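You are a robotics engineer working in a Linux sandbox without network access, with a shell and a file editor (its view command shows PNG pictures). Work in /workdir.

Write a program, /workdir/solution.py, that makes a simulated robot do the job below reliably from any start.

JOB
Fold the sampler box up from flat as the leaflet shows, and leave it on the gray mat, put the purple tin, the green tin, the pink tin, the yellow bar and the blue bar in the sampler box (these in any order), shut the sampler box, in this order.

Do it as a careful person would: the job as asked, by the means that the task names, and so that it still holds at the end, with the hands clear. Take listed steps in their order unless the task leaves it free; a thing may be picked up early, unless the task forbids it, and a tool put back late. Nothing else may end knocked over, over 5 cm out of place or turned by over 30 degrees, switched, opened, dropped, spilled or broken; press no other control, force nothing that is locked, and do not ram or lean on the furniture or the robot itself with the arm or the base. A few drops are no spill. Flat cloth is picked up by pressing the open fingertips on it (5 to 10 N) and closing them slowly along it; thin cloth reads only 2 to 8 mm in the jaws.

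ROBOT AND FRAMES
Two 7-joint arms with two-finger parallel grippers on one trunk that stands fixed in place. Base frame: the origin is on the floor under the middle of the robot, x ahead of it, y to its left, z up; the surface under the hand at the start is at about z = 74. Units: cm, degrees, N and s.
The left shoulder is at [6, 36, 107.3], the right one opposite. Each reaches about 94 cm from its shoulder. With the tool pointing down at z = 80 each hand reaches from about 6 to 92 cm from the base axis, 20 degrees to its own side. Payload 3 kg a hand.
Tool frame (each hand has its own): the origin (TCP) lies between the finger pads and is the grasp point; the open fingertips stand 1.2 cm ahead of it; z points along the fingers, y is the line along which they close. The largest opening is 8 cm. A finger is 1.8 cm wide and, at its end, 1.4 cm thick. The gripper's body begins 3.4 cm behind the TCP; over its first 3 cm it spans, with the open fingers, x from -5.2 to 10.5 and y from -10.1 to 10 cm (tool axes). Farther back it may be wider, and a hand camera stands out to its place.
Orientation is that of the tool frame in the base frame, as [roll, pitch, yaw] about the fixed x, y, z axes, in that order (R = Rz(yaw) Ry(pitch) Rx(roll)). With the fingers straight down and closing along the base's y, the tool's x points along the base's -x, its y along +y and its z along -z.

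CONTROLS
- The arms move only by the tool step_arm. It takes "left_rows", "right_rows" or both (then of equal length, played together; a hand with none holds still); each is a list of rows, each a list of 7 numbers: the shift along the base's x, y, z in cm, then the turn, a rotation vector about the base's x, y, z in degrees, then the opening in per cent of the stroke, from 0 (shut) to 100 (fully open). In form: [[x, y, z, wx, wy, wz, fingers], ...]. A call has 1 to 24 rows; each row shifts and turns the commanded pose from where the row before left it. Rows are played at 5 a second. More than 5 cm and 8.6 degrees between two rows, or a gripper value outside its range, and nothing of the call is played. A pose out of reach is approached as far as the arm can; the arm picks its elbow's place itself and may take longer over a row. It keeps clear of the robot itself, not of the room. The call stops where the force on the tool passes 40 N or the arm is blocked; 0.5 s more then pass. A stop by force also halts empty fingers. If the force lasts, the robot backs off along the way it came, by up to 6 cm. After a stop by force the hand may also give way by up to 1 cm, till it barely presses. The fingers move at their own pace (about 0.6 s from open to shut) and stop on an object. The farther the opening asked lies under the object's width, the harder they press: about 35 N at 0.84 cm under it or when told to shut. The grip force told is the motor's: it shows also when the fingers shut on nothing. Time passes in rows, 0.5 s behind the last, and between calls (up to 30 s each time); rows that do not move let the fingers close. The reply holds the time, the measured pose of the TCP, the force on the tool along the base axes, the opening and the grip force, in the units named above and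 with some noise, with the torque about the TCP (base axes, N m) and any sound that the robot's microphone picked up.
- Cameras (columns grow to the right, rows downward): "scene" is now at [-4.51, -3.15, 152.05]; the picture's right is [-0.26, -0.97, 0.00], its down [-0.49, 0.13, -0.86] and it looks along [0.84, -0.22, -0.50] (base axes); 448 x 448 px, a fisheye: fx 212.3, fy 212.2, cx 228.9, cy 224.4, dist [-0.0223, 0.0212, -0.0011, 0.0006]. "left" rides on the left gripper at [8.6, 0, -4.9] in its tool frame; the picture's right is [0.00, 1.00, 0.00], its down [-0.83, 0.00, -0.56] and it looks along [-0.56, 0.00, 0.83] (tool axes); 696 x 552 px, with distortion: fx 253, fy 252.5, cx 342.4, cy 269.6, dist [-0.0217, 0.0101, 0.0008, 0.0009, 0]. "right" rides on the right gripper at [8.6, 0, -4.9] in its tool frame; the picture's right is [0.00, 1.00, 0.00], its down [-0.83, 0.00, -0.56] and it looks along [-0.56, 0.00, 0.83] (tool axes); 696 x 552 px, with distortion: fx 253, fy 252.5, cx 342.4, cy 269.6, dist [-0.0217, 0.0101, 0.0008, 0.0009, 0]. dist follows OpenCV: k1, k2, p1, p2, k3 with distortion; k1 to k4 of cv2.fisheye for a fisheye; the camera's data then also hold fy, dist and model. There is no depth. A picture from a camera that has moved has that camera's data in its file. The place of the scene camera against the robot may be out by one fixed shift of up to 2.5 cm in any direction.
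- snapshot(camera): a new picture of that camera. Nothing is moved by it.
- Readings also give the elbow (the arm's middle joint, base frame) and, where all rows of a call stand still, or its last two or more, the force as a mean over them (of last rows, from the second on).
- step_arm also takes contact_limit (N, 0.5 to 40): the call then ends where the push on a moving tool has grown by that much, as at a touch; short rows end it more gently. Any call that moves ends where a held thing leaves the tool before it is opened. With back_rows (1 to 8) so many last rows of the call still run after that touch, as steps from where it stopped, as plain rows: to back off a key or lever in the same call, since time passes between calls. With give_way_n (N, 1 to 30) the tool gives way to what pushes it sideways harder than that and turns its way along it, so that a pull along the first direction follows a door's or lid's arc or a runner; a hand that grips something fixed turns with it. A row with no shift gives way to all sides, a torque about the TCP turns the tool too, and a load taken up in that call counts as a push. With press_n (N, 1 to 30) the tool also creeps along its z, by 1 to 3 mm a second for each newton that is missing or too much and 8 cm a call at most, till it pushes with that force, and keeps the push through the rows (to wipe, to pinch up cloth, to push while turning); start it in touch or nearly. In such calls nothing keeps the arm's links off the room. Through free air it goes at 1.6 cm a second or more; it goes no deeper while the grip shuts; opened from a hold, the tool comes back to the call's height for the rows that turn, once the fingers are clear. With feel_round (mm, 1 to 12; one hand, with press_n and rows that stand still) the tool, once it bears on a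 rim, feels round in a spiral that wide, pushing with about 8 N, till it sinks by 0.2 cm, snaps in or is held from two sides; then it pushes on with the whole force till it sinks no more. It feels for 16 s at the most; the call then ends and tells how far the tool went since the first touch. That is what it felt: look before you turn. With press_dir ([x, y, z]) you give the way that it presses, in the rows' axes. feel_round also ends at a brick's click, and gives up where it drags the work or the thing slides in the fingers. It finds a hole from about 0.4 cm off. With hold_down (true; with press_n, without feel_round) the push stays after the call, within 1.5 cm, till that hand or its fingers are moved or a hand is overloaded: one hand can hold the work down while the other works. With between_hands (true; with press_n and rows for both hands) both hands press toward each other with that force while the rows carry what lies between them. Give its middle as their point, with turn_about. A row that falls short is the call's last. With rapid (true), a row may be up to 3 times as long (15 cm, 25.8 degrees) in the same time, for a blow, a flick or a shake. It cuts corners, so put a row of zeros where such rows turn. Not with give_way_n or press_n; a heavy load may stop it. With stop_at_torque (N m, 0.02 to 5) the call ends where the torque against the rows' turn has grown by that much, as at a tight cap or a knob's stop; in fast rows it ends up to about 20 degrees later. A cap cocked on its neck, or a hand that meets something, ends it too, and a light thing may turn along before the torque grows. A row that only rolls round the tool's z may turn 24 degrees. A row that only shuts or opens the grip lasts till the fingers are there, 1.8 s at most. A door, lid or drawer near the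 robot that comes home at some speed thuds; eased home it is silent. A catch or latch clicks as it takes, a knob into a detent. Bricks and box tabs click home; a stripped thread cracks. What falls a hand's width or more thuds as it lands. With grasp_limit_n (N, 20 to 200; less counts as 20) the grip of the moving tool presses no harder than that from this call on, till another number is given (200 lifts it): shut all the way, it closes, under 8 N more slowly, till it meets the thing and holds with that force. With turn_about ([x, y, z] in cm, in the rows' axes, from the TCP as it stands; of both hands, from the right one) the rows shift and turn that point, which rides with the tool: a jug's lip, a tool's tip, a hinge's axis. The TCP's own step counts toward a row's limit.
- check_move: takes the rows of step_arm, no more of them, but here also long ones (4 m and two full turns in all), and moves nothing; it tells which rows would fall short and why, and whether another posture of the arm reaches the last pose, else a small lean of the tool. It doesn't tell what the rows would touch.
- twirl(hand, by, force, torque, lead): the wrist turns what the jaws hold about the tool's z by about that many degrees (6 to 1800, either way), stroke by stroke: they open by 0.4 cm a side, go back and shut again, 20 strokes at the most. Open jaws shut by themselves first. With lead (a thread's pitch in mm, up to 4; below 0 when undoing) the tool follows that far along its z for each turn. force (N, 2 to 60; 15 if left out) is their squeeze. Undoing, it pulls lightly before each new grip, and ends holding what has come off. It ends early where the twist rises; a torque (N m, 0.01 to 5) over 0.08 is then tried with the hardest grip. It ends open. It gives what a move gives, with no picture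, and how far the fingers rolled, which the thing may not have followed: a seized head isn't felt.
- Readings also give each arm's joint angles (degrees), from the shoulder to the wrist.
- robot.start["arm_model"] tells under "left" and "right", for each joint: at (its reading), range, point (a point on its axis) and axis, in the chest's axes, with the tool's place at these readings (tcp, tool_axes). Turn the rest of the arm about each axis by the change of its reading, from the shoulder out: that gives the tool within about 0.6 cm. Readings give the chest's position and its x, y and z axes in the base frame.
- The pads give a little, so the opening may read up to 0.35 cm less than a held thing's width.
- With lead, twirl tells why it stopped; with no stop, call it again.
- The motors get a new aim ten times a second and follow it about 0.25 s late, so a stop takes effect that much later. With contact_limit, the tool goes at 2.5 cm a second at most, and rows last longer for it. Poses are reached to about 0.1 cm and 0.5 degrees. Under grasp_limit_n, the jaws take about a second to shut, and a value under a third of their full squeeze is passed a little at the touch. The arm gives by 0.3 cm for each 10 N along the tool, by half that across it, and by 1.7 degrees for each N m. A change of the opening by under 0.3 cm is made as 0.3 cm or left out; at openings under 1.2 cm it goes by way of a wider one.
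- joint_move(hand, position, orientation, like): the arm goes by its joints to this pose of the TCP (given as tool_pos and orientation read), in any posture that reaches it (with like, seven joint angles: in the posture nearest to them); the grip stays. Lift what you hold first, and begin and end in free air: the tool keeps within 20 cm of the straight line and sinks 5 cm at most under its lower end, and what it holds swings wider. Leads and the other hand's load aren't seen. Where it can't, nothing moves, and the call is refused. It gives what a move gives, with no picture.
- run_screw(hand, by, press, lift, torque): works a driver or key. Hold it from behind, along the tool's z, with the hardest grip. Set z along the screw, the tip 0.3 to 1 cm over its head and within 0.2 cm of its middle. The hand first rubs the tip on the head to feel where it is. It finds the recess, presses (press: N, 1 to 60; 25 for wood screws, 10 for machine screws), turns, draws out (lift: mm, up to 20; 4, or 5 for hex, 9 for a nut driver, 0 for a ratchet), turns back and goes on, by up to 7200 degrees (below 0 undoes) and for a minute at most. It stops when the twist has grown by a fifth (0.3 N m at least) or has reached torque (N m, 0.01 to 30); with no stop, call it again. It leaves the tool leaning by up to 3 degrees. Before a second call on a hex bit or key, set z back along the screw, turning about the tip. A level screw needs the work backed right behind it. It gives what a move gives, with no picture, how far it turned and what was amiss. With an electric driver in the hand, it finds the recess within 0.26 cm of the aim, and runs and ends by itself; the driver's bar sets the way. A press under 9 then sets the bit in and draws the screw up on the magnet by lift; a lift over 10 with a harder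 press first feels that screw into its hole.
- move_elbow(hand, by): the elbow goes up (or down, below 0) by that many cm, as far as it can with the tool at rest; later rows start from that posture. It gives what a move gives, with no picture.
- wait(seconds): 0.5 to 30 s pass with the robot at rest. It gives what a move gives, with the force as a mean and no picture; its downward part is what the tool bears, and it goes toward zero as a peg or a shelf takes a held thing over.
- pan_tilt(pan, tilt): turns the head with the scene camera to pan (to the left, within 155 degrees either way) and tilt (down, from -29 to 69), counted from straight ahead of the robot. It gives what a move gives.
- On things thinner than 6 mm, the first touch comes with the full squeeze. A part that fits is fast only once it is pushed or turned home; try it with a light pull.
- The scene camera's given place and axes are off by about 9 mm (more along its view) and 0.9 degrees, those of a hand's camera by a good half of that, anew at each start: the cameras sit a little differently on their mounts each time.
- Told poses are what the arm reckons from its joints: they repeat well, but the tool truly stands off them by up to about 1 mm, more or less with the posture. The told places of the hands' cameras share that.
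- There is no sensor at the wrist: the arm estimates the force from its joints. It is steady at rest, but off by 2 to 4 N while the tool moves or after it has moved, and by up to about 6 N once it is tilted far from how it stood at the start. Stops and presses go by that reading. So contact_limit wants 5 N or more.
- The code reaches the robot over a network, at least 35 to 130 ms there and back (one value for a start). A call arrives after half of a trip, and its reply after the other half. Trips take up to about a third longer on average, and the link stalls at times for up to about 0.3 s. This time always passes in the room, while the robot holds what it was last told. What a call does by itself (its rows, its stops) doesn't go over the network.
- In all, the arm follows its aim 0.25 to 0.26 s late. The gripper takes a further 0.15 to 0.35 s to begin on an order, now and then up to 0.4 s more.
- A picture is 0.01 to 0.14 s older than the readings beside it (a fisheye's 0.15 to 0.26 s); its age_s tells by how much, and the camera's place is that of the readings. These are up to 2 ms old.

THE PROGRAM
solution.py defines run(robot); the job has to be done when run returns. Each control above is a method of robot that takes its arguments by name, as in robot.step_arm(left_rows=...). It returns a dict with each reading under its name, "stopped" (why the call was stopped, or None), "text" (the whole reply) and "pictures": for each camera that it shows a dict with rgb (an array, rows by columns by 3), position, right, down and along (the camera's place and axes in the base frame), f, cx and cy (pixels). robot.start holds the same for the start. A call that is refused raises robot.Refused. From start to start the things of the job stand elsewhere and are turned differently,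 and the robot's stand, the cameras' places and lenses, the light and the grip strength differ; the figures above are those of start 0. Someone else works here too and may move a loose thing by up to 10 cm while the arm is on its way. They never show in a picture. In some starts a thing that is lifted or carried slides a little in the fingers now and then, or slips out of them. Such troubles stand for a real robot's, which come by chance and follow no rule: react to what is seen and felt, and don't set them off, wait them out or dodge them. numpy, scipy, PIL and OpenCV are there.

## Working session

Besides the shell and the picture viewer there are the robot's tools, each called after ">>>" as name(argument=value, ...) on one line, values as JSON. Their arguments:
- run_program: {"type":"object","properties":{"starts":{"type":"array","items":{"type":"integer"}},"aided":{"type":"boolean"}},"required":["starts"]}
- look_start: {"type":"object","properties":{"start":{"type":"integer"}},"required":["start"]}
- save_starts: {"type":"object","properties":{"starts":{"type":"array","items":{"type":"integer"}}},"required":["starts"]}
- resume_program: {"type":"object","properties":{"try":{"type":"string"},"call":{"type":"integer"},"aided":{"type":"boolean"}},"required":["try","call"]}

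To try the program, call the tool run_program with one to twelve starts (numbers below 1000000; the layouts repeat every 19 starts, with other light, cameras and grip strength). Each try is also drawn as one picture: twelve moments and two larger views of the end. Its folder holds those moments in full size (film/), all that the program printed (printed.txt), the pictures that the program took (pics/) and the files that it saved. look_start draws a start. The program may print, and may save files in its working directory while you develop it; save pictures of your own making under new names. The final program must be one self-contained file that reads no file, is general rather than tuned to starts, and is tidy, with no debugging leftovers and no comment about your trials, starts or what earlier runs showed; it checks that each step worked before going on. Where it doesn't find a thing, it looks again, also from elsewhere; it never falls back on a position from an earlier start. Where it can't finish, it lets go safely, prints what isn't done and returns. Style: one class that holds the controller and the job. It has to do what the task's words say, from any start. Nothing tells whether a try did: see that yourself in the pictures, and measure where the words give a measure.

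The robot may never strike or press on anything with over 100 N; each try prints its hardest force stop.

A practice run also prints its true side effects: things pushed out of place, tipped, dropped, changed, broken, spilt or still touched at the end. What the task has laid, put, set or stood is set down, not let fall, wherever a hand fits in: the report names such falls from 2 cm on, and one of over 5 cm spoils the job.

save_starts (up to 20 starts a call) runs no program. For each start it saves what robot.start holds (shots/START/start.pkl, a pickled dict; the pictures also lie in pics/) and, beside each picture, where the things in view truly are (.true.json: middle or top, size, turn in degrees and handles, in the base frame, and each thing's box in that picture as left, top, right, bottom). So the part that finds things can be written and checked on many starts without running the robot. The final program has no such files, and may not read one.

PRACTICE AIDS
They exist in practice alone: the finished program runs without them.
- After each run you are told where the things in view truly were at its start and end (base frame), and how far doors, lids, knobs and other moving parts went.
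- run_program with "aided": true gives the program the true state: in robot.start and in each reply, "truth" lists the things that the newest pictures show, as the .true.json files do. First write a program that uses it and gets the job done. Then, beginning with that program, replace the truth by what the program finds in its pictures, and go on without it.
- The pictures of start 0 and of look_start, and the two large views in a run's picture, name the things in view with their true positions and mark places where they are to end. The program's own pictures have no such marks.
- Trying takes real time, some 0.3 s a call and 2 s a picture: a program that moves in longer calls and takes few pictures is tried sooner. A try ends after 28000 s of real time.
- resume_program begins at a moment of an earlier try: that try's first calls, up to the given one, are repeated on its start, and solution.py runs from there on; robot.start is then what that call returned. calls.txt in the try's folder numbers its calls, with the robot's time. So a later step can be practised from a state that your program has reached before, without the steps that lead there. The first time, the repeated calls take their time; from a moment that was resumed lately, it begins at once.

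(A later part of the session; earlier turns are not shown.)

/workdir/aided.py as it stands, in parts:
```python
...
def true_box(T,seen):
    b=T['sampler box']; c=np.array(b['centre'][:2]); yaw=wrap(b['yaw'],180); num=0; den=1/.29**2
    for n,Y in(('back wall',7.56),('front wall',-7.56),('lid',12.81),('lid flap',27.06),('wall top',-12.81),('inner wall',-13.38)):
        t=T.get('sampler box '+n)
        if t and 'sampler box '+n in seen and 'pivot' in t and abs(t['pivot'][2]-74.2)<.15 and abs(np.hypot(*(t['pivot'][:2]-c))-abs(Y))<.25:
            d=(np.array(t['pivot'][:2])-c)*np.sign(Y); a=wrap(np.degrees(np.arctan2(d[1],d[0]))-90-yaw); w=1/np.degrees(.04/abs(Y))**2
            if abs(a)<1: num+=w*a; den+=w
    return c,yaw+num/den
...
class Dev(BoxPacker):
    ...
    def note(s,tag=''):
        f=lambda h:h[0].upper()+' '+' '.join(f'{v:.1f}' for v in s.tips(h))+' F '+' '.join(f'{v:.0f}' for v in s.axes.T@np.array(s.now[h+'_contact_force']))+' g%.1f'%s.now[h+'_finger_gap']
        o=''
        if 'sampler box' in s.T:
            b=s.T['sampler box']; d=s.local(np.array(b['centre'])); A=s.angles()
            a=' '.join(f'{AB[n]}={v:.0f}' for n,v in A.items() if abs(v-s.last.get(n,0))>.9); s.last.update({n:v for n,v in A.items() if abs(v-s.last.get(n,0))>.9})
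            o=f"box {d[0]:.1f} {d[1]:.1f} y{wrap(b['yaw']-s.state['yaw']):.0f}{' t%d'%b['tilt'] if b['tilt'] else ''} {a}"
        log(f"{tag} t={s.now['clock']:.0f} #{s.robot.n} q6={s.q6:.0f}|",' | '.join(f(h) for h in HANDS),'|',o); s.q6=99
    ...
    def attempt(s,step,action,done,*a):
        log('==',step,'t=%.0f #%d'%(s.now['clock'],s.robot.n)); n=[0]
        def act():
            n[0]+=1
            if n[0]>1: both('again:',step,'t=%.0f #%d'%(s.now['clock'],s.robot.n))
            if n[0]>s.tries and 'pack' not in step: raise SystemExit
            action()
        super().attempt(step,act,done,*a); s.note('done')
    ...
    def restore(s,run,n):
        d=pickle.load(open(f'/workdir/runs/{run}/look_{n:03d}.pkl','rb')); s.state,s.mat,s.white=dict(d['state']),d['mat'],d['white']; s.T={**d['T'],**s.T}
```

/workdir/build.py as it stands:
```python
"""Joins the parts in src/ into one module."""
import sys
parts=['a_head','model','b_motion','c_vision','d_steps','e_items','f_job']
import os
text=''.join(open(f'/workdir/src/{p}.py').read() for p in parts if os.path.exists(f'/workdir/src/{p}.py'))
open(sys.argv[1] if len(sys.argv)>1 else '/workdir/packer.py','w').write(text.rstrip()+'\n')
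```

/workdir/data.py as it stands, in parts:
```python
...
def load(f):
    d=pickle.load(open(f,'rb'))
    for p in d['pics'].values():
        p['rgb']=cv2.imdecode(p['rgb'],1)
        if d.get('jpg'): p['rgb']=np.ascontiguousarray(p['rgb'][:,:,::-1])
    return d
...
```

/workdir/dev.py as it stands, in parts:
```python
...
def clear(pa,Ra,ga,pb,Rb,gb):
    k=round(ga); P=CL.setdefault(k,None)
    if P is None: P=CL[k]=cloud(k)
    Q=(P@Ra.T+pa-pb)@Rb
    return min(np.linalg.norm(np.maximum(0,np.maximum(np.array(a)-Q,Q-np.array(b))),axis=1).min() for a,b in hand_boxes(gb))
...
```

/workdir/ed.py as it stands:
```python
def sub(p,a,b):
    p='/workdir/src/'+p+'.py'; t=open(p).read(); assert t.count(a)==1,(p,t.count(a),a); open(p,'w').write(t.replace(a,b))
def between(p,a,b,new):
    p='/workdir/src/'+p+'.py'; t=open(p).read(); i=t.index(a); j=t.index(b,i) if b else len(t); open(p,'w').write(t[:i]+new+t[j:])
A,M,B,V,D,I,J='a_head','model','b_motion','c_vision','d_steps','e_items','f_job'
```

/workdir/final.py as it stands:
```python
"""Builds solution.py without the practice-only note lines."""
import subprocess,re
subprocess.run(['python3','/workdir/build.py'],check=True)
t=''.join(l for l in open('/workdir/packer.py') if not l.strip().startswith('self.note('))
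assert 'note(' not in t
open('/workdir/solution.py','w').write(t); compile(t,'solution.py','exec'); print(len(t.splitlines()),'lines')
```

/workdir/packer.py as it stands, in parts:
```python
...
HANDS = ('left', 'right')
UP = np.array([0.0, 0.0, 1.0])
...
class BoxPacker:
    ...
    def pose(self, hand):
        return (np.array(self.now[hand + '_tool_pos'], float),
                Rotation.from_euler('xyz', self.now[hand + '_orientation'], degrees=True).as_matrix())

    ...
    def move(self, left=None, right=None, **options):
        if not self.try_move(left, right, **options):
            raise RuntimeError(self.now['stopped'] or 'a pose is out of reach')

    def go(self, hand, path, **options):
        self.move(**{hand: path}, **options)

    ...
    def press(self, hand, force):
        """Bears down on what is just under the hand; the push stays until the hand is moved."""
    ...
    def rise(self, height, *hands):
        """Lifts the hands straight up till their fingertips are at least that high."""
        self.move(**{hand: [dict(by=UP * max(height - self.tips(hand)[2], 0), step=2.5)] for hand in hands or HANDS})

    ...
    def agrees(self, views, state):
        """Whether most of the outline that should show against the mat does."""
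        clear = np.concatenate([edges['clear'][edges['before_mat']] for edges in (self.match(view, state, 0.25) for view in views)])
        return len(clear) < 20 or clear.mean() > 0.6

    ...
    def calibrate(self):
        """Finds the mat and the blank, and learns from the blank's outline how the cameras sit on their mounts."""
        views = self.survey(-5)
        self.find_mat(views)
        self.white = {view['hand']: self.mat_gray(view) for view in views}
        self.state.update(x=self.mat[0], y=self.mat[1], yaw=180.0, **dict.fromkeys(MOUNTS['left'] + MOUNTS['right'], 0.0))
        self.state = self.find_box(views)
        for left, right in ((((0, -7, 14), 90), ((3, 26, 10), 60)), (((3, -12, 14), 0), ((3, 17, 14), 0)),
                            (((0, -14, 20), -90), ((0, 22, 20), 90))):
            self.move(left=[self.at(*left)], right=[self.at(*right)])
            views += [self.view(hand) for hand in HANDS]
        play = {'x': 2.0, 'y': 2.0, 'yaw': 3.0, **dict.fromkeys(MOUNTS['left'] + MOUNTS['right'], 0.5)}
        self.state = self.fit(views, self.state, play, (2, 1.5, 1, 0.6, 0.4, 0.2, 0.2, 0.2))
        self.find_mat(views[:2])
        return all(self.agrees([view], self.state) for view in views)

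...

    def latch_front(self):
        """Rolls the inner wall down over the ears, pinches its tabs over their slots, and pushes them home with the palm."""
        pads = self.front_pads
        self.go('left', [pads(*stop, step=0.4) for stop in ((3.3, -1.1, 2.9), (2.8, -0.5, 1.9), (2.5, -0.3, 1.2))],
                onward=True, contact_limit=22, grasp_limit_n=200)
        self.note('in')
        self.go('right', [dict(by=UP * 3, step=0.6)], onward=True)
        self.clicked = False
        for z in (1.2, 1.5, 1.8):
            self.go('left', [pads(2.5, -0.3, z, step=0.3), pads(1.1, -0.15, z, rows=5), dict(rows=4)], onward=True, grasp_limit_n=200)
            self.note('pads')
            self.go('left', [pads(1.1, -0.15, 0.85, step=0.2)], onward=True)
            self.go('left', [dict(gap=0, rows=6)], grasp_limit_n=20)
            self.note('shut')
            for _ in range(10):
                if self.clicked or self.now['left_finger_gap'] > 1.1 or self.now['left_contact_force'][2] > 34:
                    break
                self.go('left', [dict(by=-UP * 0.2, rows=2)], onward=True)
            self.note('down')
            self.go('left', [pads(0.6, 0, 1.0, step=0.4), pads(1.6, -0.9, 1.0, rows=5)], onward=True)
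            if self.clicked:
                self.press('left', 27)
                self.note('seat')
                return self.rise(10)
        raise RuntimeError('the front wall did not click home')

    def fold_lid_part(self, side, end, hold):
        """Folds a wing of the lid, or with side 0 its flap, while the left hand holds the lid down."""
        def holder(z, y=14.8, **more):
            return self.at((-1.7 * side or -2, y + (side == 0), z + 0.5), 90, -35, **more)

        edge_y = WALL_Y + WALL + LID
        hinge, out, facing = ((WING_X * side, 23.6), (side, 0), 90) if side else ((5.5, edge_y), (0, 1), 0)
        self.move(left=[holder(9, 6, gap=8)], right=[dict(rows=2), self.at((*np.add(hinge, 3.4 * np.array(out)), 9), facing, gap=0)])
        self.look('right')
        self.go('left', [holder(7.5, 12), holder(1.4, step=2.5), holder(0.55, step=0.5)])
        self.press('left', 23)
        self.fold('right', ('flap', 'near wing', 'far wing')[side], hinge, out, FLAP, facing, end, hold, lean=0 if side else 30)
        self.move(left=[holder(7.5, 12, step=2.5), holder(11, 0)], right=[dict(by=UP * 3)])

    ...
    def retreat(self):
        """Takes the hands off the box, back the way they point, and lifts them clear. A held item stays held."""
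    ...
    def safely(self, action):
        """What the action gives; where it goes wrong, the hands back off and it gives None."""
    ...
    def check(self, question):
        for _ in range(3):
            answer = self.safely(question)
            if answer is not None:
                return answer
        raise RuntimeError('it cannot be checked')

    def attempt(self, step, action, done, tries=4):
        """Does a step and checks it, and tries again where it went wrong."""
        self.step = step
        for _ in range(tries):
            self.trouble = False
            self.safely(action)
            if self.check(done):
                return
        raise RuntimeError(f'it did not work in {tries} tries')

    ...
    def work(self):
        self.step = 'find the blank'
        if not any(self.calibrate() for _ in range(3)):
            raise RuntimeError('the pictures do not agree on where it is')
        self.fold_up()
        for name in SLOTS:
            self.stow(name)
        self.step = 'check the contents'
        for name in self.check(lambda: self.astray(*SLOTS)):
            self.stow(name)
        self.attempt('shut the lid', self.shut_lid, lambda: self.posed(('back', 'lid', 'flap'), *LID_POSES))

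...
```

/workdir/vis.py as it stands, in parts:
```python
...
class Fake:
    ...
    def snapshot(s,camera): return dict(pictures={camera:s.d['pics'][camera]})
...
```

```bash
cd /workdir && python3 - <<'E'
from ed import *
sub(V,"return len(clear) < 20 or clear.mean() > 0.6","return len(clear) < 20 or (clear > 0.2).mean() > 0.65")
sub(V,"""            self.move(left=[self.at(*left)], right=[self.at(*right)])
""","""            self.move(**{hand: [self.at(point, facing + 180 - self.state['yaw'])] for hand, (point, facing) in zip(HANDS, stops)})
""")
sub(V,"""        for left, right in ((((0, -7, 14), 90), ((3, 26, 10), 60)), (((3, -12, 14), 0), ((3, 17, 14), 0)),
                            (((0, -14, 20), -90), ((0, 22, 20), 90))):""","""        for stops in ((((0, -7, 14), 85), ((3, 26, 10), 60)), (((3, -12, 14), 0), ((3, 17, 14), 0)),
                      (((0, -14, 20), -90), ((0, 22, 20), 90))):""")
E
grep -n "joint_move" runs/068_start102/calls.txt; sed -n '145,250p' runs/068_start102/calls.txt | awk '{printf "%s:%s:%s ",$1,$2,substr($4,1,4)}'; cat runs/068_start102/printed.txt
```

```text
73:73 113.3 s joint_move
87:87 137.0 s joint_move
112:112 172.3 s joint_move
126:126 197.4 s joint_move
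140:140 222.4 s joint_move
145:229.7:step 146:230.7:step 147:231.7:step 148:232.7:step 149:232.9:snap 150:234.6:step 151:236.2:step 152:237.4:step 153:243.0:step 154:244.2:step 155:249.6:step 156:250.8:step 157:250.9:snap 158:254.3:step 159:256.5:step 160:258.7:step 161:260.7:step 162:262.1:step 163:263.1:step 164:263.9:step 165:267.9:step 166:270.1:step 167:273.1:step 168:274.6:step 169:277.2:step 170:278.2:step 171:280.5:step 172:281.6:step 173:284.8:step 174:286.1:step 175:289.1:step 176:289.2:snap 177:289.3:snap 178:293.1:step 179:293.2:snap 180:293.3:snap 181:295.4:step 182:296.4:step 183:297.2:step 184:301.1:step 185:304.9:step 186:306.9:step 187:310.3:step 188:311.5:step 189:314.5:step 190:314.6:snap 191:314.7:snap 192:318.8:step 193:318.9:snap 194:319.0:snap 195:321.1:step 196:322.1:step 197:322.9:step 198:326.8:step 199:330.6:step 200:332.6:step 201:336.2:step 202:337.4:step 203:340.4:step 204:340.5:snap 205:340.6:snap 206:344.4:step 207:344.5:snap 208:344.7:snap 209:346.8:step 210:348.0:step 211:351.8:step 212:355.6:step 213:357.8:step 214:359.4:step 215:362.0:step 216:363.0:step 217:365.6:step 218:366.6:step 219:367.6:step 220:368.6:step 221:369.6:step 222:370.7:step 223:371.7:step 224:372.7:step 225:373.7:step 226:377.1:step 227:378.5:step 228:379.3:step 229:380.7:step 230:383.8:step 231:383.9:snap 232:384.0:snap 233:390.0:step 234:390.1:snap 235:392.2:step 236:393.6:step 237:394.7:step 238:395.5:step 239:396.7:step 240:397.5:step 241:397.7:snap 242:399.4:step 243:401.0:step 244:402.2:step 245:406.4:step 246:410.2:step 247:412.7:step 248:415.3:wait 249:417.6:step 250:419.9:step fold the front: stopped in row 3 (left hand): the force on the tool passed its limit at 40 N (the readings are from after the stop); the commanded pose is now the measured one
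fold the front: stopped in row 6 (left hand): the force on the tool changed by as much as was asked; the commanded pose now lies on the row's line, as far along as the tool got
fold the front: stopped in row 7 (left hand): the force on the tool changed by as much as was asked; the commanded pose now lies on the row's line, as far along as the tool got
The box is folded, packed and shut.
```

```bash
cd /workdir && python3 build.py && grep -A3 "== fold the front" runs/069_start102/trace.txt | cut -c1-150; cat > solution.py <<'E'
import sys
sys.path.insert(0,'/workdir')
from aided import *
def run(robot):
    s=Dev(robot); s.restore('069_start102',63); s.robot.snapshot(camera='left'); s.robot.snapshot(camera='right'); s.robot.snapshot(camera='scene')
    c,yaw=true_box(s.T,s.seen); s.state.update(x=c[0],y=c[1],yaw=yaw); s.note('start'); s.step='front'
    s.trouble=True; s.retreat(); s.check(s.latched); s.note('reviewed')
    s.attempt('fold the front',s.roll_front,s.latched)
E
```

```text
== fold the front t=238 #148
  swing 2.5 s [-27.  22.  41. 131.  -5.  30. -76.] [ 0.   -0.11 -0.  ]
  look L60 201:0.93 at 57.6 -13.2 182.1 err 0.10 0.09 0.2 
  look L61 59:0.94 at 57.8 -13.4 182.0 err 0.09 -0.02 0.1 
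```

>>> resume_program(try="068_start102", call=172, aided=true)

```text
start 102: the program ran to its end; ended at 381 s after 64 calls; force stops 1, the hardest at 40 N; side effects: none; picture: runs/070_start102/film.png
truly, at the start (base frame, cm): sampler box middle [57.2, -8.2, 74.2], turned -160.0 degrees; gray mat top [62.1, -11.0, 74.0], turned -90.0 degrees; purple tin middle [64.5, 22.4, 75.9], turned -104.0 degrees; sampler box inside top [57.3, -8.3, 74.3], turned -160.0 degrees; green tin middle [55.8, 24.6, 75.9], turned -104.0 degrees; pink tin middle [47.1, 26.8, 75.9], turned -104.0 degrees; yellow bar middle [62.5, 30.8, 75.9], turned -104.0 degrees; blue bar middle [52.8, 33.2, 75.9], turned -104.0 degrees; sampler box right side middle [46.1, -12.1, 74.2], turned to 0.0 degrees (shut 90.0, open 0.0); sampler box right front ear middle [42.7, -2.5, 74.2], turned to -0.0 degrees (shut 90.0, open 0.0); sampler box front wall middle [53.8, 1.4, 74.2], turned to -0.0 degrees (shut 90.0, open 0.0); cream prep board middle [56.7, 28.2, 74.5], turned -104.0 degrees; sampler box wall top middle [52.8, 4.2, 74.2], turned to -0.0 degrees (shut 90.0, open 0.0); sampler box right back ear middle [49.5, -21.7, 74.2], turned to 0.0 degrees (shut 90.0, open 0.0); sampler box inner wall middle [51.9, 6.9, 74.2], turned to -0.0 degrees (shut 90.0, open 0.0); sampler box back wall middle [60.6, -17.8, 74.2], turned to -0.0 degrees (shut 90.0, open 0.0)
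truly, at the end (base frame, cm): sampler box middle [58.2, -14.4, 74.2], turned -179.0 degrees; gray mat top [62.1, -11.0, 74.0], turned -90.0 degrees; purple tin middle [64.5, 22.4, 75.9], turned -104.0 degrees; sampler box inside top [58.2, -14.6, 74.3], turned -179.0 degrees; green tin middle [55.8, 24.6, 75.9], turned -104.0 degrees; pink tin middle [47.1, 26.8, 75.9], turned -104.0 degrees; yellow bar middle [62.5, 30.8, 75.9], turned -104.0 degrees; blue bar middle [52.8, 33.2, 75.9], turned -104.0 degrees; cream prep board middle [56.7, 28.2, 74.5], turned -104.0 degrees; sampler box lid flap middle [58.9, -43.7, 74.2], turned to 0.0 degrees (shut 90.0, open 0.0); sampler box lid middle [58.7, -34.4, 74.2], turned to -0.0 degrees (shut 90.0, open 0.0); sampler box right lid wing middle [47.9, -35.0, 74.2], turned to 0.1 degrees (shut 90.0, open 0.0); sampler box left lid wing middle [69.4, -34.4, 74.2], turned to 0.1 degrees (shut 90.0, open 0.0); sampler box right back ear middle [52.1, -21.6, 76.8], turned to 93.9 degrees (shut 90.0, open 0.0); sampler box back wall middle [58.4, -24.6, 74.2], turned to -0.0 degrees (shut 90.0, open 0.0); sampler box left back ear middle [64.7, -21.3, 76.8], turned to 94.9 degrees (shut 90.0, open 0.0)
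truly, parts that move: sampler box right side turns from 90 (shut) to 0 (open) degrees: 0 at the start, -0.1 to 142 on the way, 89.2 at the end; sampler box right front ear turns from 90 (shut) to 0 (open) degrees: -0 at the start, -12.5 to 172 on the way, 89.6 at the end; sampler box front wall turns from 90 (shut) to 0 (open) degrees: -0 at the start, -0 to 90.5 on the way, 89.5 at the end; sampler box wall top turns from 90 (shut) to 0 (open) degrees: -0 at the start, -0.1 to 98.8 on the way, 88.8 at the end; sampler box right back ear turns from 90 (shut) to 0 (open) degrees: 0 at the start, -12.4 to 172 on the way, 93.9 at the end; sampler box inner wall turns from 90 (shut) to 0 (open) degrees: -0 at the start, -0 to 106.7 on the way, 90.4 at the end; sampler box back wall turns from 90 (shut) to 0 (open) degrees: -0 at the start, -0.1 to 1 on the way, -0 at the end; sampler box right lid wing turns from 90 (shut) to 0 (open) degrees: 0 at the start, 0 to 0.1 on the way, 0.1 at the end
fold the front: stopped in row 7 (left hand): the force on the tool changed by as much as was asked; the commanded pose now lies on the row's line, as far along as the tool got
again: fold the front t=315 #22
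```

```bash
cd /workdir && cut -c1-230 runs/070_start102/trace.txt; grep -h "^in \|^pads\|^shut \|^down t.* FW\|^down t.*WT\|^astride" runs/05[6-9]*/trace.txt runs/069*/trace.txt | grep -v "LID=" | grep "^shut\|^pads" | sed 's/| R.*| box/| box/' | cut -c1-130
```

```text
start t=282 #3 q6=99| L 5.8 -6.9 1.0 F 0 4 -0 g2.3 | R 0.1 16.1 2.9 F 0 1 0 g8.0 | box 0.0 0.0 y0 nS=88 nFE=90 FW=89 WT=74 nBE=94 IW=98 fBE=95 fS=87 fFE=90
  review FW=89 WT=71 IW=96 L2 73:1.00 219:0.90 at 58.1 -13.6 180.7 err 0.10 -0.02 0.1 
reviewed t=290 #8 q6=29| L 0.1 -12.0 14.0 F 1 1 -1 g3.5 | R 0.1 22.0 14.1 F 0 0 -0 g8.0 | box 0.1 -0.0 y0 fS=88
== fold the front t=290 #8
  look L4 357:0.92 at 58.1 -13.6 180.6 err 0.12 -0.02 -0.1 
caught t=302 #15 q6=19| L 5.8 -5.4 6.5 F 0 -1 0 g8.0 | R 0.0 16.0 0.5 F 4 -0 16 g8.0 | box 0.1 -0.0 y0 t1 nS=82 nFE=92 FW=74 WT=48 IW=52 BW=1
over t=306 #16 q6=19| L 5.8 -6.2 4.2 F 1 -1 8 g4.7 | R 0.0 16.0 0.5 F 4 -0 16 g8.0 | box 0.1 -0.0 y0 nS=91 nFE=94 FW=80 IW=73 BW=-0
  STOP t=308 #17 stopped in row 7 (left hand): the force on the tool changed by as much as was asked; the commanded pose now lies on the row's line, as far along as th
  at stop t=308 #17 q6=19| L 5.7 -6.0 3.5 F -1 -1 0 g2.9 | R -0.1 16.1 0.5 F -1 0 4 g8.0 | box 0.0 0.2 y0 nS=86 nFE=92 FW=90 WT=52 IW=84
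>> fold the front: stopped in row 7 (left hand): the force on the tool changed by as much as was asked; the commanded pose now lies on the row's line, as far along as the tool got
  review FW=51 WT=48 IW=50 L6 60:0.89 217:0.74 at 58.1 -14.5 181.7 err -0.05 0.04 0.4 IW 59:50
>> again: fold the front t=315 #22
  look L8 360:0.92 at 58.1 -14.4 181.4 err 0.04 0.12 0.2 
caught t=328 #29 q6=20| L 5.8 -5.3 6.4 F -1 -1 0 g8.0 | R 0.0 16.0 0.5 F 4 -1 14 g7.9 | box 0.0 0.1 y-0 nS=82 nFE=87 FW=75 WT=43 IW=57 fFE=87
over t=331 #30 q6=20| L 5.8 -6.2 4.2 F 2 0 4 g4.8 | R -0.0 16.0 0.5 F 1 -1 14 g7.9 | box 0.0 0.1 y-0 nS=90 nFE=90 FW=79 WT=46 IW=77
in t=334 #31 q6=20| L 5.8 -6.4 1.3 F 0 3 1 g2.8 | R -0.0 16.0 0.5 F 2 -0 14 g8.0 | box 0.0 0.1 y-0 nS=88 nFE=90 FW=88 WT=66 IW=92
pads t=338 #33 q6=23| L 5.8 -7.0 1.3 F 1 3 0 g1.3 | R 0.0 16.0 3.0 F -0 0 -0 g8.0 | box 0.0 0.1 y-0 FW=89 WT=73 IW=101
shut t=341 #35 q6=23| L 5.8 -7.0 1.1 F 0 3 2 g1.1 | R 0.0 16.0 3.0 F -0 0 -0 g8.0 | box -0.1 0.1 y-0 IW=103
down t=350 #43 q6=23| L 5.6 -6.9 1.0 F 10 -6 36 g0.9 | R 0.1 15.9 3.0 F -0 0 -0 g8.0 | box -0.2 0.2 y1 IW=106
pads t=357 #45 q6=23| L 5.9 -7.1 1.4 F -1 5 -0 g1.2 | R 0.1 16.0 3.0 F -0 0 -0 g8.0 | box -0.1 0.1 y1 WT=71
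shut t=361 #47 q6=23| L 5.8 -7.0 1.0 F 0 3 5 g0.8 | R 0.1 16.0 3.0 F -0 -0 -0 g8.0 | box -0.1 0.1 y1 WT=74
  SOUND t=368 heard: click, click
down t=368 #54 q6=23| L 5.7 -6.9 1.0 F 7 -5 33 g0.8 | R 0.1 15.9 3.0 F -0 -0 -0 g8.0 | box -0.2 0.2 y1 WT=83 IW=97
seat t=373 #57 q6=23| L 5.7 -7.1 0.9 F 6 -2 27 g2.5 | R 0.1 16.0 3.0 F 0 -0 -0 g8.0 | box -0.1 0.0 y-0 nS=89 nFE=91 FW=90 WT=89 IW=90
  review FW=88 WT=85 IW=93 L12 93:0.63 310:0.85 at 58.1 -14.4 181.9 err -0.11 0.00 0.4 nS 89:82
done t=380 #64 q6=30| L 2.7 -39.0 33.8 F 1 2 -1 g2.5 | R 5.1 31.0 33.8 F 0 -0 -0 g8.0 | box -0.1 0.0 y-1 nFE=90 FW=90 fFE=90
pads t=277 #166 q6=19| L 5.8 -7.0 1.1 F 0 -0 7 g1.4 | box 0.1 -0.1 y0 WT=75 IW=98
shut t=279 #167 q6=19| L 5.8 -7.0 1.1 F -1 0 7 g0.8 | box 0.0 0.2 y0 WT=73 IW=107
pads t=268 #147 q6=19| L 5.8 -7.0 1.1 F 0 -1 5 g1.2 | box -0.0 0.1 y0 
shut t=270 #148 q6=19| L 5.8 -7.0 1.1 F 0 1 5 g0.8 | box -0.0 0.3 y0 IW=107 FW=90
pads t=285 #170 q6=18| L 5.8 -7.0 1.0 F 3 -2 6 g1.4 | box -0.0 0.1 y-0 WT=77 IW=95 nS=88 nFE=90
shut t=287 #171 q6=18| L 5.7 -7.1 1.0 F 1 -1 5 g0.8 | box -0.0 0.3 y-0 WT=72 IW=108
pads t=330 #227 q6=17| L 5.8 -7.0 1.1 F 2 3 5 g1.3 | box -0.1 0.2 y0 IW=107
shut t=332 #228 q6=17| L 5.8 -7.0 1.0 F 2 3 6 g0.8 | box -0.2 0.3 y0 WT=75 IW=106
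pads t=304 #190 q6=20| L 5.8 -7.0 1.0 F 3 -1 7 g1.4 | box 0.0 -0.0 y0 WT=77 IW=94
shut t=306 #191 q6=20| L 5.7 -7.0 1.0 F 4 -2 8 g1.4 | box -0.1 -0.0 y0 
pads t=360 #226 q6=19| L 5.7 -7.0 1.1 F -0 1 4 g1.2 | box -0.2 -0.0 y-0 
shut t=363 #227 q6=19| L 5.8 -7.1 1.1 F 2 -1 6 g0.8 | box -0.1 0.1 y-0 FW=90 IW=107
pads t=271 #163 q6=19| L 5.7 -7.1 1.1 F 3 -0 4 g1.3 | box -0.1 0.2 y-0 
shut t=274 #164 q6=19| L 5.7 -7.1 1.1 F 3 0 4 g0.8 | box -0.1 0.2 y-0 FW=90 IW=108
pads t=294 #175 q6=22| L 5.8 -7.1 1.0 F 0 -2 5 g1.3 | box 0.1 0.2 y-0 
shut t=296 #176 q6=22| L 5.8 -7.0 1.0 F -2 -1 4 g0.8 | box -0.0 0.3 y-0 WT=73 IW=107 nFE=90
pads t=265 #171 q6=23| L 5.8 -7.0 1.0 F -2 -2 -0 g1.3 | box -0.3 0.4 y0 
shut t=267 #172 q6=23| L 5.7 -7.0 1.0 F -2 -2 1 g0.8 | box -0.3 0.3 y0 WT=73
pads t=472 #40 q6=22| L 5.8 -7.0 1.3 F -1 -0 1 g1.1 | box 0.1 0.1 y0 FW=90 WT=69 IW=107 nS=88
shut t=476 #42 q6=22| L 5.7 -7.0 1.1 F 1 -1 4 g0.8 | box -0.0 0.2 y0 WT=73
pads t=267 #169 q6=22| L 5.8 -6.9 1.2 F -1 1 1 g1.5 | box -0.0 -0.0 y0 WT=78 IW=92 nS=89
shut t=270 #171 q6=22| L 5.7 -7.0 1.2 F 0 -3 10 g0.8 | box -0.1 0.3 y-1 FW=90 WT=72 IW=108
pads t=262 #164 q6=23| L 5.8 -7.1 1.2 F 1 1 0 g1.1 | box 0.2 0.0 y1 
shut t=265 #166 q6=23| L 5.7 -7.1 1.1 F 2 -1 5 g0.8 | box 0.1 0.2 y-0 WT=75 IW=106
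pads t=270 #169 q6=22| L 5.8 -7.1 1.2 F -0 -1 2 g1.5 | box -0.1 -0.1 y0 nS=89 FW=90 IW=94 WT=76
shut t=272 #171 q6=22| L 5.7 -7.0 1.1 F 1 -2 9 g0.8 | box -0.2 0.3 y0 IW=106 WT=74
pads t=278 #172 q6=20| L 5.8 -7.1 1.2 F 2 -0 -1 g1.3 | box 0.1 0.0 y0 
shut t=282 #174 q6=20| L 5.7 -7.0 1.1 F 2 -1 3 g0.8 | box -0.0 0.2 y0 IW=105 WT=75
pads t=264 #169 q6=17| L 5.8 -6.9 1.2 F 1 1 2 g1.5 | box -0.0 -0.0 y-1 FW=90 WT=77 IW=93
shut t=267 #171 q6=17| L 5.7 -7.0 1.1 F 0 -2 7 g0.8 | box -0.1 0.3 y0 WT=72 IW=108
pads t=276 #169 q6=22| L 5.8 -7.0 1.2 F 1 1 2 g1.5 | box 0.1 0.1 y0 IW=92 WT=79 nFE=90
shut t=279 #171 q6=22| L 5.6 -7.0 1.2 F -1 -0 7 g0.8 | box -0.0 0.4 y0 IW=107 WT=73
pads t=289 #188 q6=21| L 5.7 -6.9 1.2 F 0 0 1 g1.4 | box 0.0 0.1 y-0 nFE=90 FW=89 WT=77 IW=95 nS=88
shut t=292 #190 q6=21| L 5.7 -6.9 1.2 F -0 1 8 g0.8 | box -0.1 0.5 y-0 WT=72 IW=108
pads t=274 #178 q6=21| L 5.8 -7.1 1.2 F 0 1 -0 g1.2 | box -0.1 0.1 y-0 
shut t=277 #180 q6=21| L 5.7 -7.1 1.1 F -0 -0 4 g0.8 | box -0.2 0.3 y-0 IW=107
pads t=299 #173 q6=23| L 5.8 -7.0 1.2 F 1 -0 1 g1.3 | box 0.1 0.1 y0 WT=74 IW=100
shut t=302 #175 q6=23| L 5.7 -7.0 1.0 F 1 -1 6 g1.1 | box 0.0 0.1 y0 WT=73 IW=102
pads t=334 #191 q6=24| L 5.8 -7.0 1.2 F 1 1 1 g1.3 | box 0.2 0.0 y-1 FW=89 WT=75 IW=98
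shut t=337 #193 q6=24| L 5.8 -7.0 1.1 F 2 -0 6 g0.8 | box 0.1 0.3 y0 WT=72 IW=108
pads t=294 #178 q6=22| L 5.8 -7.1 1.1 F 0 3 2 g1.5 | box 0.1 -0.1 y-0 nS=89 WT=77 IW=94
shut t=298 #180 q6=22| L 5.7 -7.1 1.0 F 2 0 6 g0.8 | box -0.0 0.2 y-0 WT=73 IW=107
pads t=280 #178 q6=22| L 5.8 -7.1 1.3 F 0 -0 -1 g1.2 | box 0.0 0.0 y-1 t1 
shut t=284 #180 q6=22| L 5.8 -7.1 1.0 F -0 0 3 g0.8 | box 0.2 0.2 y0 IW=107
```

```bash
cd /workdir && cat > latch.py <<'E'
from aided import *
class L(Dev):
    def sync(s,run,n):
        s.restore(run,n); s.robot.snapshot(camera='left'); s.robot.snapshot(camera='scene'); s.step='front'
        s.aim={h:s.pose(h) for h in HANDS}; s.note('start')
    def n(s,t): s.robot.snapshot(camera='left'); s.note(t)
    def variant(s):
        pads=s.front_pads
        s.go('right', [dict(by=UP * 3, step=0.6)], onward=True)
        s.clicked=False
        for z in (1.55, 1.8):
            s.go('left', [pads(2.5, -0.3, z, step=0.3), pads(1.1, -0.15, z, rows=5), dict(rows=2)], onward=True, grasp_limit_n=200); s.n('pads')
            s.go('left', [dict(gap=0, rows=6)], onward=True, grasp_limit_n=20); s.n('pinch')
            s.go('left', [pads(1.1, -0.15, z), dict(rows=3)], onward=True); s.n('eased')
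            s.go('left', [pads(1.1, -0.15, 0.85, step=0.2)], onward=True); s.n('palm')
            s.go('left', [dict(gap=0, rows=6)], grasp_limit_n=20); s.n('shut')
            for _ in range(10):
                if s.clicked or s.now['left_finger_gap'] > 1.0 or s.now['left_contact_force'][2] > 34: break
                s.go('left', [dict(by=-UP * 0.2, rows=2)], onward=True)
            s.n('down')
            s.go('left', [pads(0.6, 0, 1.0, step=0.4), pads(1.6, -0.9, 1.0, rows=5)], onward=True); s.n('open')
            if s.clicked: break
E
cat > solution.py <<'E'
import sys
sys.path.insert(0,'/workdir')
from latch import *
def run(robot):
    s=L(robot); s.sync('069_start100',60); s.state.update(x=58.1,y=-13.6,yaw=182.9); s.variant()
E
```

```text
(no output)
```

>>> resume_program(try="069_start100", call=171, aided=true)

```text
start 100: the program ran to its end; ended at 318 s after 23 calls; force stops 0; side effects: sampler roll is still touched; picture: runs/071_start100/film.png
truly, at the start (base frame, cm): sampler box middle [56.4, -6.2, 74.2], turned -155.0 degrees; gray mat top [62.1, -11.0, 74.0], turned -90.0 degrees; purple tin middle [63.0, 32.2, 75.9], turned 75.0 degrees; sampler box inside top [56.4, -6.4, 74.3], turned -155.0 degrees; green tin middle [71.7, 29.9, 75.9], turned 75.0 degrees; pink tin middle [80.4, 27.5, 75.9], turned 75.0 degrees; yellow bar middle [64.9, 23.8, 75.9], turned 75.0 degrees; blue bar middle [74.6, 21.2, 75.9], turned 75.0 degrees; sampler box right side middle [45.7, -11.2, 74.2], turned to 0.0 degrees (shut 90.0, open 0.0); sampler box right back ear middle [50.1, -20.4, 74.2], turned to 0.0 degrees (shut 90.0, open 0.0); sampler box back wall middle [60.7, -15.5, 74.2], turned to -0.0 degrees (shut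 90.0, open 0.0); sampler box right front ear middle [41.4, -2.0, 74.2], turned to -0.0 degrees (shut 90.0, open 0.0); sampler box front wall middle [52.0, 3.0, 74.2], turned to -0.0 degrees (shut 90.0, open 0.0); sampler box wall top middle [50.8, 5.6, 74.2], turned to -0.0 degrees (shut 90.0, open 0.0); sampler box right lid wing middle [55.3, -29.2, 74.2], turned to 0.0 degrees (shut 90.0, open 0.0); sampler box left side middle [67.0, -1.2, 74.2], turned to -0.0 degrees (shut 90.0, open 0.0)
truly, at the end (base frame, cm): sampler box middle [57.9, -13.6, 74.2], turned -177.0 degrees; gray mat top [62.1, -11.0, 74.0], turned -90.0 degrees; sampler box inside top [57.9, -13.8, 74.3], turned -177.0 degrees; sampler box right front ear middle [51.3, -6.7, 76.8], turned to 89.6 degrees (shut 90.0, open 0.0); sampler box lid middle [59.0, -33.5, 74.2], turned to 0.1 degrees (shut 90.0, open 0.0); sampler box front wall middle [57.5, -6.1, 76.8], turned to 89.5 degrees (shut 90.0, open 0.0); sampler box inner wall middle [57.6, -6.7, 76.9], turned to 95.5 degrees (shut 90.0, open 0.0); sampler box wall top middle [57.5, -6.3, 79.4], turned to 83.6 degrees (shut 90.0, open 0.0); sampler box back wall middle [58.5, -23.8, 74.2], turned to -0.1 degrees (shut 90.0, open 0.0); sampler box right side middle [48.8, -14.1, 76.8], turned to 89.0 degrees (shut 90.0, open 0.0); sampler box left back ear middle [64.6, -20.2, 76.8], turned to 97.2 degrees (shut 90.0, open 0.0); sampler box right back ear middle [52.0, -20.8, 76.8], turned to 97.4 degrees (shut 90.0, open 0.0); sampler box left lid wing middle [69.7, -33.3, 74.2], turned to 0.1 degrees (shut 90.0, open 0.0); sampler box right lid wing middle [48.3, -34.5, 74.2], turned to 0.3 degrees (shut 90.0, open 0.0); sampler box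 lid flap middle [59.5, -42.9, 74.2], turned to 0.0 degrees (shut 90.0, open 0.0); sampler box left side middle [67.1, -13.1, 76.8], turned to 89.0 degrees (shut 90.0, open 0.0)
truly, parts that move: sampler box right side turns from 90 (shut) to 0 (open) degrees: 0 at the start, 0 to 142.6 on the way, 89 at the end; sampler box right back ear turns from 90 (shut) to 0 (open) degrees: 0 at the start, -13.7 to 172 on the way, 97.4 at the end; sampler box back wall turns from 90 (shut) to 0 (open) degrees: -0 at the start, -0.2 to 1.5 on the way, -0.1 at the end; sampler box right front ear turns from 90 (shut) to 0 (open) degrees: -0 at the start, -13.7 to 172 on the way, 89.6 at the end; sampler box front wall turns from 90 (shut) to 0 (open) degrees: -0 at the start, -0 to 90.7 on the way, 89.5 at the end; sampler box wall top turns from 90 (shut) to 0 (open) degrees: -0 at the start, -0.1 to 98.3 on the way, 83.6 at the end; sampler box right lid wing turns from 90 (shut) to 0 (open) degrees: 0 at the start, 0 to 0.3 on the way, 0.3 at the end; sampler box left side turns from 90 (shut) to 0 (open) degrees: -0 at the start, -0 to 142.7 on the way, 89 at the end
```

```bash
cd /workdir && sed 's/| R.*| box/| box/' runs/071*/trace.txt | cut -c1-200
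```

```text
start t=294 #2 q6=99| L 5.6 -6.3 1.2 F -0 0 1 g2.8 | box -0.1 0.0 y-0 nS=89 nBE=100 nFE=90 FW=89 WT=88 fS=87 IW=68 fFE=86 fBE=98
pads t=299 #5 q6=23| L 5.8 -7.1 1.6 F 1 -1 1 g1.5 | box 0.1 -0.2 y0 t2 BW=2 WT=78 IW=92
pinch t=302 #7 q6=23| L 5.8 -7.2 1.5 F 1 0 -1 g0.8 | box 0.2 0.1 y0 t1 BW=0 FW=90 WT=73 IW=107
eased t=303 #9 q6=23| L 5.8 -7.1 1.5 F 0 -1 -1 g1.3 | box 0.2 0.1 y0 WT=71
palm t=305 #11 q6=23| L 5.7 -7.1 1.1 F 2 -2 6 g1.3 | box 0.1 0.1 y0 
shut t=308 #13 q6=23| L 5.8 -7.1 1.0 F 1 -2 3 g0.8 | box 0.2 0.2 y0 WT=80 IW=100
  SOUND t=315 heard: click, click
down t=315 #21 q6=23| L 5.7 -7.0 0.9 F 9 -11 31 g0.8 | box 0.1 0.2 y0 WT=83 IW=97
open t=318 #23 q6=23| L 5.8 -7.2 1.0 F -1 -1 4 g2.5 | box 0.2 -0.0 y0 IW=96
```

```bash
cd /workdir && python3 - <<'E'
from ed import *
between(D,"    def latch_front(self):","    def fold_lid_part",'''    def latch_front(self):
        """Rolls the inner wall down over the ears, pinches its tabs over their slots, and pushes them home with the palm.

        The wall's top has to rise while the tabs scrape along the floor, so the palm stays off it for the first pinch.
        """
        pads = self.front_pads
        self.go('left', [pads(*stop, step=0.4) for stop in ((3.3, -1.1, 2.9), (2.8, -0.5, 1.9), (2.5, -0.3, 1.2))],
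                onward=True, contact_limit=22, grasp_limit_n=200)
        self.note('in')
        self.go('right', [dict(by=UP * 3, step=0.6)], onward=True)
        self.clicked = False
        for z in (1.55, 1.55, 1.8, 1.8):
            self.go('left', [pads(2.5, -0.3, z, step=0.3), pads(1.1, -0.15, z, rows=5), dict(rows=2)], onward=True, grasp_limit_n=200)
            self.go('left', [dict(gap=0, rows=6)], onward=True, grasp_limit_n=20)
            self.note('pads')
            if self.now['left_finger_gap'] > 0.95:
                continue
            self.go('left', [pads(1.1, -0.15, z), dict(rows=3), pads(1.1, -0.15, 0.85, step=0.2)], onward=True)
            self.go('left', [dict(gap=0, rows=6)])
            self.note('shut')
            for _ in range(10):
                if self.clicked or self.now['left_contact_force'][2] > 34:
                    break
                self.go('left', [dict(by=-UP * 0.2, rows=2)], onward=True)
            self.note('down')
            self.go('left', [pads(0.6, 0, 1.0, step=0.4), pads(1.6, -0.9, 1.0, rows=5)], onward=True)
            if self.clicked:
                self.press('left', 27)
                self.note('seat')
                return self.rise(10)
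        raise RuntimeError('the front wall did not click home')

''')
sub(J,"done, tries=4):","done, tries=6):")
E
python3 - <<'E'
import pickle,glob,numpy as np
for run in ['069_start102','069_start100','069_start108','059_start55','059_start56','059_start57','059_start62','059_start59','059_start60','059_start63','059_start65']:
    for f in sorted(glob.glob(f'runs/{run}/look_*.pkl')):
        d=pickle.load(open(f,'rb'))
        if ('near side' in d['tag'] and ('lift_edge' in d['tag'] or (run=='069_start102' and 'pin' in d['tag'] and 'left' in d['pics']))):
            n=d['now']; print(run,f[-7:-4],d['tag'][-12:],np.round([d['state'][k] for k in('x','y','yaw')]),'L',np.round(n['left_joint angles']),np.round(n['left_elbow']),'R',np.round(n['right_joint angles']),np.round(n['right_elbow']))
        if 'far side' in d['tag']: break
E
sed -n '33,40p' runs/069_start102/calls.txt
```

```text
069_start102 023 old_side/pin [ 54. -13. 182.] L [ 79.  25. -27. 124.  20.  35. -50.] [ 13.  17. 133.] R [ 47.  18. -32. 136.  18.  30.  -2.] [ 20. -27. 135.]
069_start102 025 ld/lift_edge [ 54. -13. 182.] L [ 78.  27. -25. 124.  21.  33. -51.] [ 14.  16. 132.] R [ 17.  30.  -3. 135.   5.  15.   7.] [ 28. -30. 131.]
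069_start100 021 ld/lift_edge [ 54. -13. 184.] L [ 94.  32. -40. 123.  35.  37. -58.] [ 10.  14. 131.] R [ 15.  29.  -1. 135.   2.  15.   8.] [ 28. -30. 131.]
069_start108 023 ld/lift_edge [ 46. -14. 177.] L [ 40.  20.  17. 135. -12.  27. -25.] [ 18.  22. 134.] R [  2.  22.   7. 151. -27.   6.  38.] [ 26. -34. 133.]
059_start55 019 ld/lift_edge [ 50. -14. 179.] L [ 59.  22.  -4. 129.   3.  29. -38.] [ 17.  20. 134.] R [ 19.  26.  -4. 143.   9.  10.   8.] [ 26. -30. 132.]
059_start56 017 ld/lift_edge [ 55. -14. 179.] L [ 40.  26.  10. 123.  -9.  32. -34.] [ 21.  21. 132.] R [ 20.  30.  -6. 134.  11.  16.   6.] [ 28. -29. 131.]
059_start57 019 ld/lift_edge [ 54. -14. 182.] L [ 82.  29. -29. 123.  25.  34. -53.] [ 13.  15. 132.] R [ 15.  29.  -2. 135.   3.  15.   8.] [ 28. -30. 131.]
059_start62 021 ld/lift_edge [ 55. -14. 182.] L [ 87.  31. -34. 122.  29.  36. -56.] [ 12.  14. 131.] R [ 16.  29.  -3. 135.   5.  15.   8.] [ 28. -30. 131.]
059_start59 023 ld/lift_edge [ 56.  -4. 178.] L [ 10.  20.  31. 137. -23.  27. -33.] [ 23.  29. 135.] R [ 28.  32.  -5. 128.   7.  19.  20.] [ 27. -25. 130.]
059_start60 017 ld/lift_edge [ 46.  -9. 178.] L [ 60.  14.  -4. 143.   2.  23. -37.] [ 14.  23. 136.] R [ 34.  24.  -7. 149.  20.   8.   9.] [ 23. -26. 133.]
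059_start63 023 ld/lift_edge [ 56.  -9. 173.] L [ 17.  24.  27. 129. -22.  31. -37.] [ 24.  27. 133.] R [  6.  31.   9. 132. -17.  18.  37.] [ 29. -32. 130.]
059_start65 023 ld/lift_edge [ 50.  -9. 178.] L [ 18.  20.  30. 136. -22.  28. -25.] [ 22.  26. 134.] R [ 32.  27.  -9. 141.  18.  13.   8.] [ 25. -26. 132.]
33 39.6 s step_arm
34 41.4 s step_arm
35 44.1 s step_arm
36 44.9 s step_arm
37 48.1 s step_arm
38 48.2 s snapshot
39 48.3 s snapshot
40 52.1 s step_arm
```

```bash
cd /workdir && python3 - <<'E'
from ed import *
sub(J,"if not any(self.calibrate() for _ in range(3)):","if not any(self.safely(self.calibrate) for _ in range(3)):")
E
python3 final.py
```

```text
1207 lines
```

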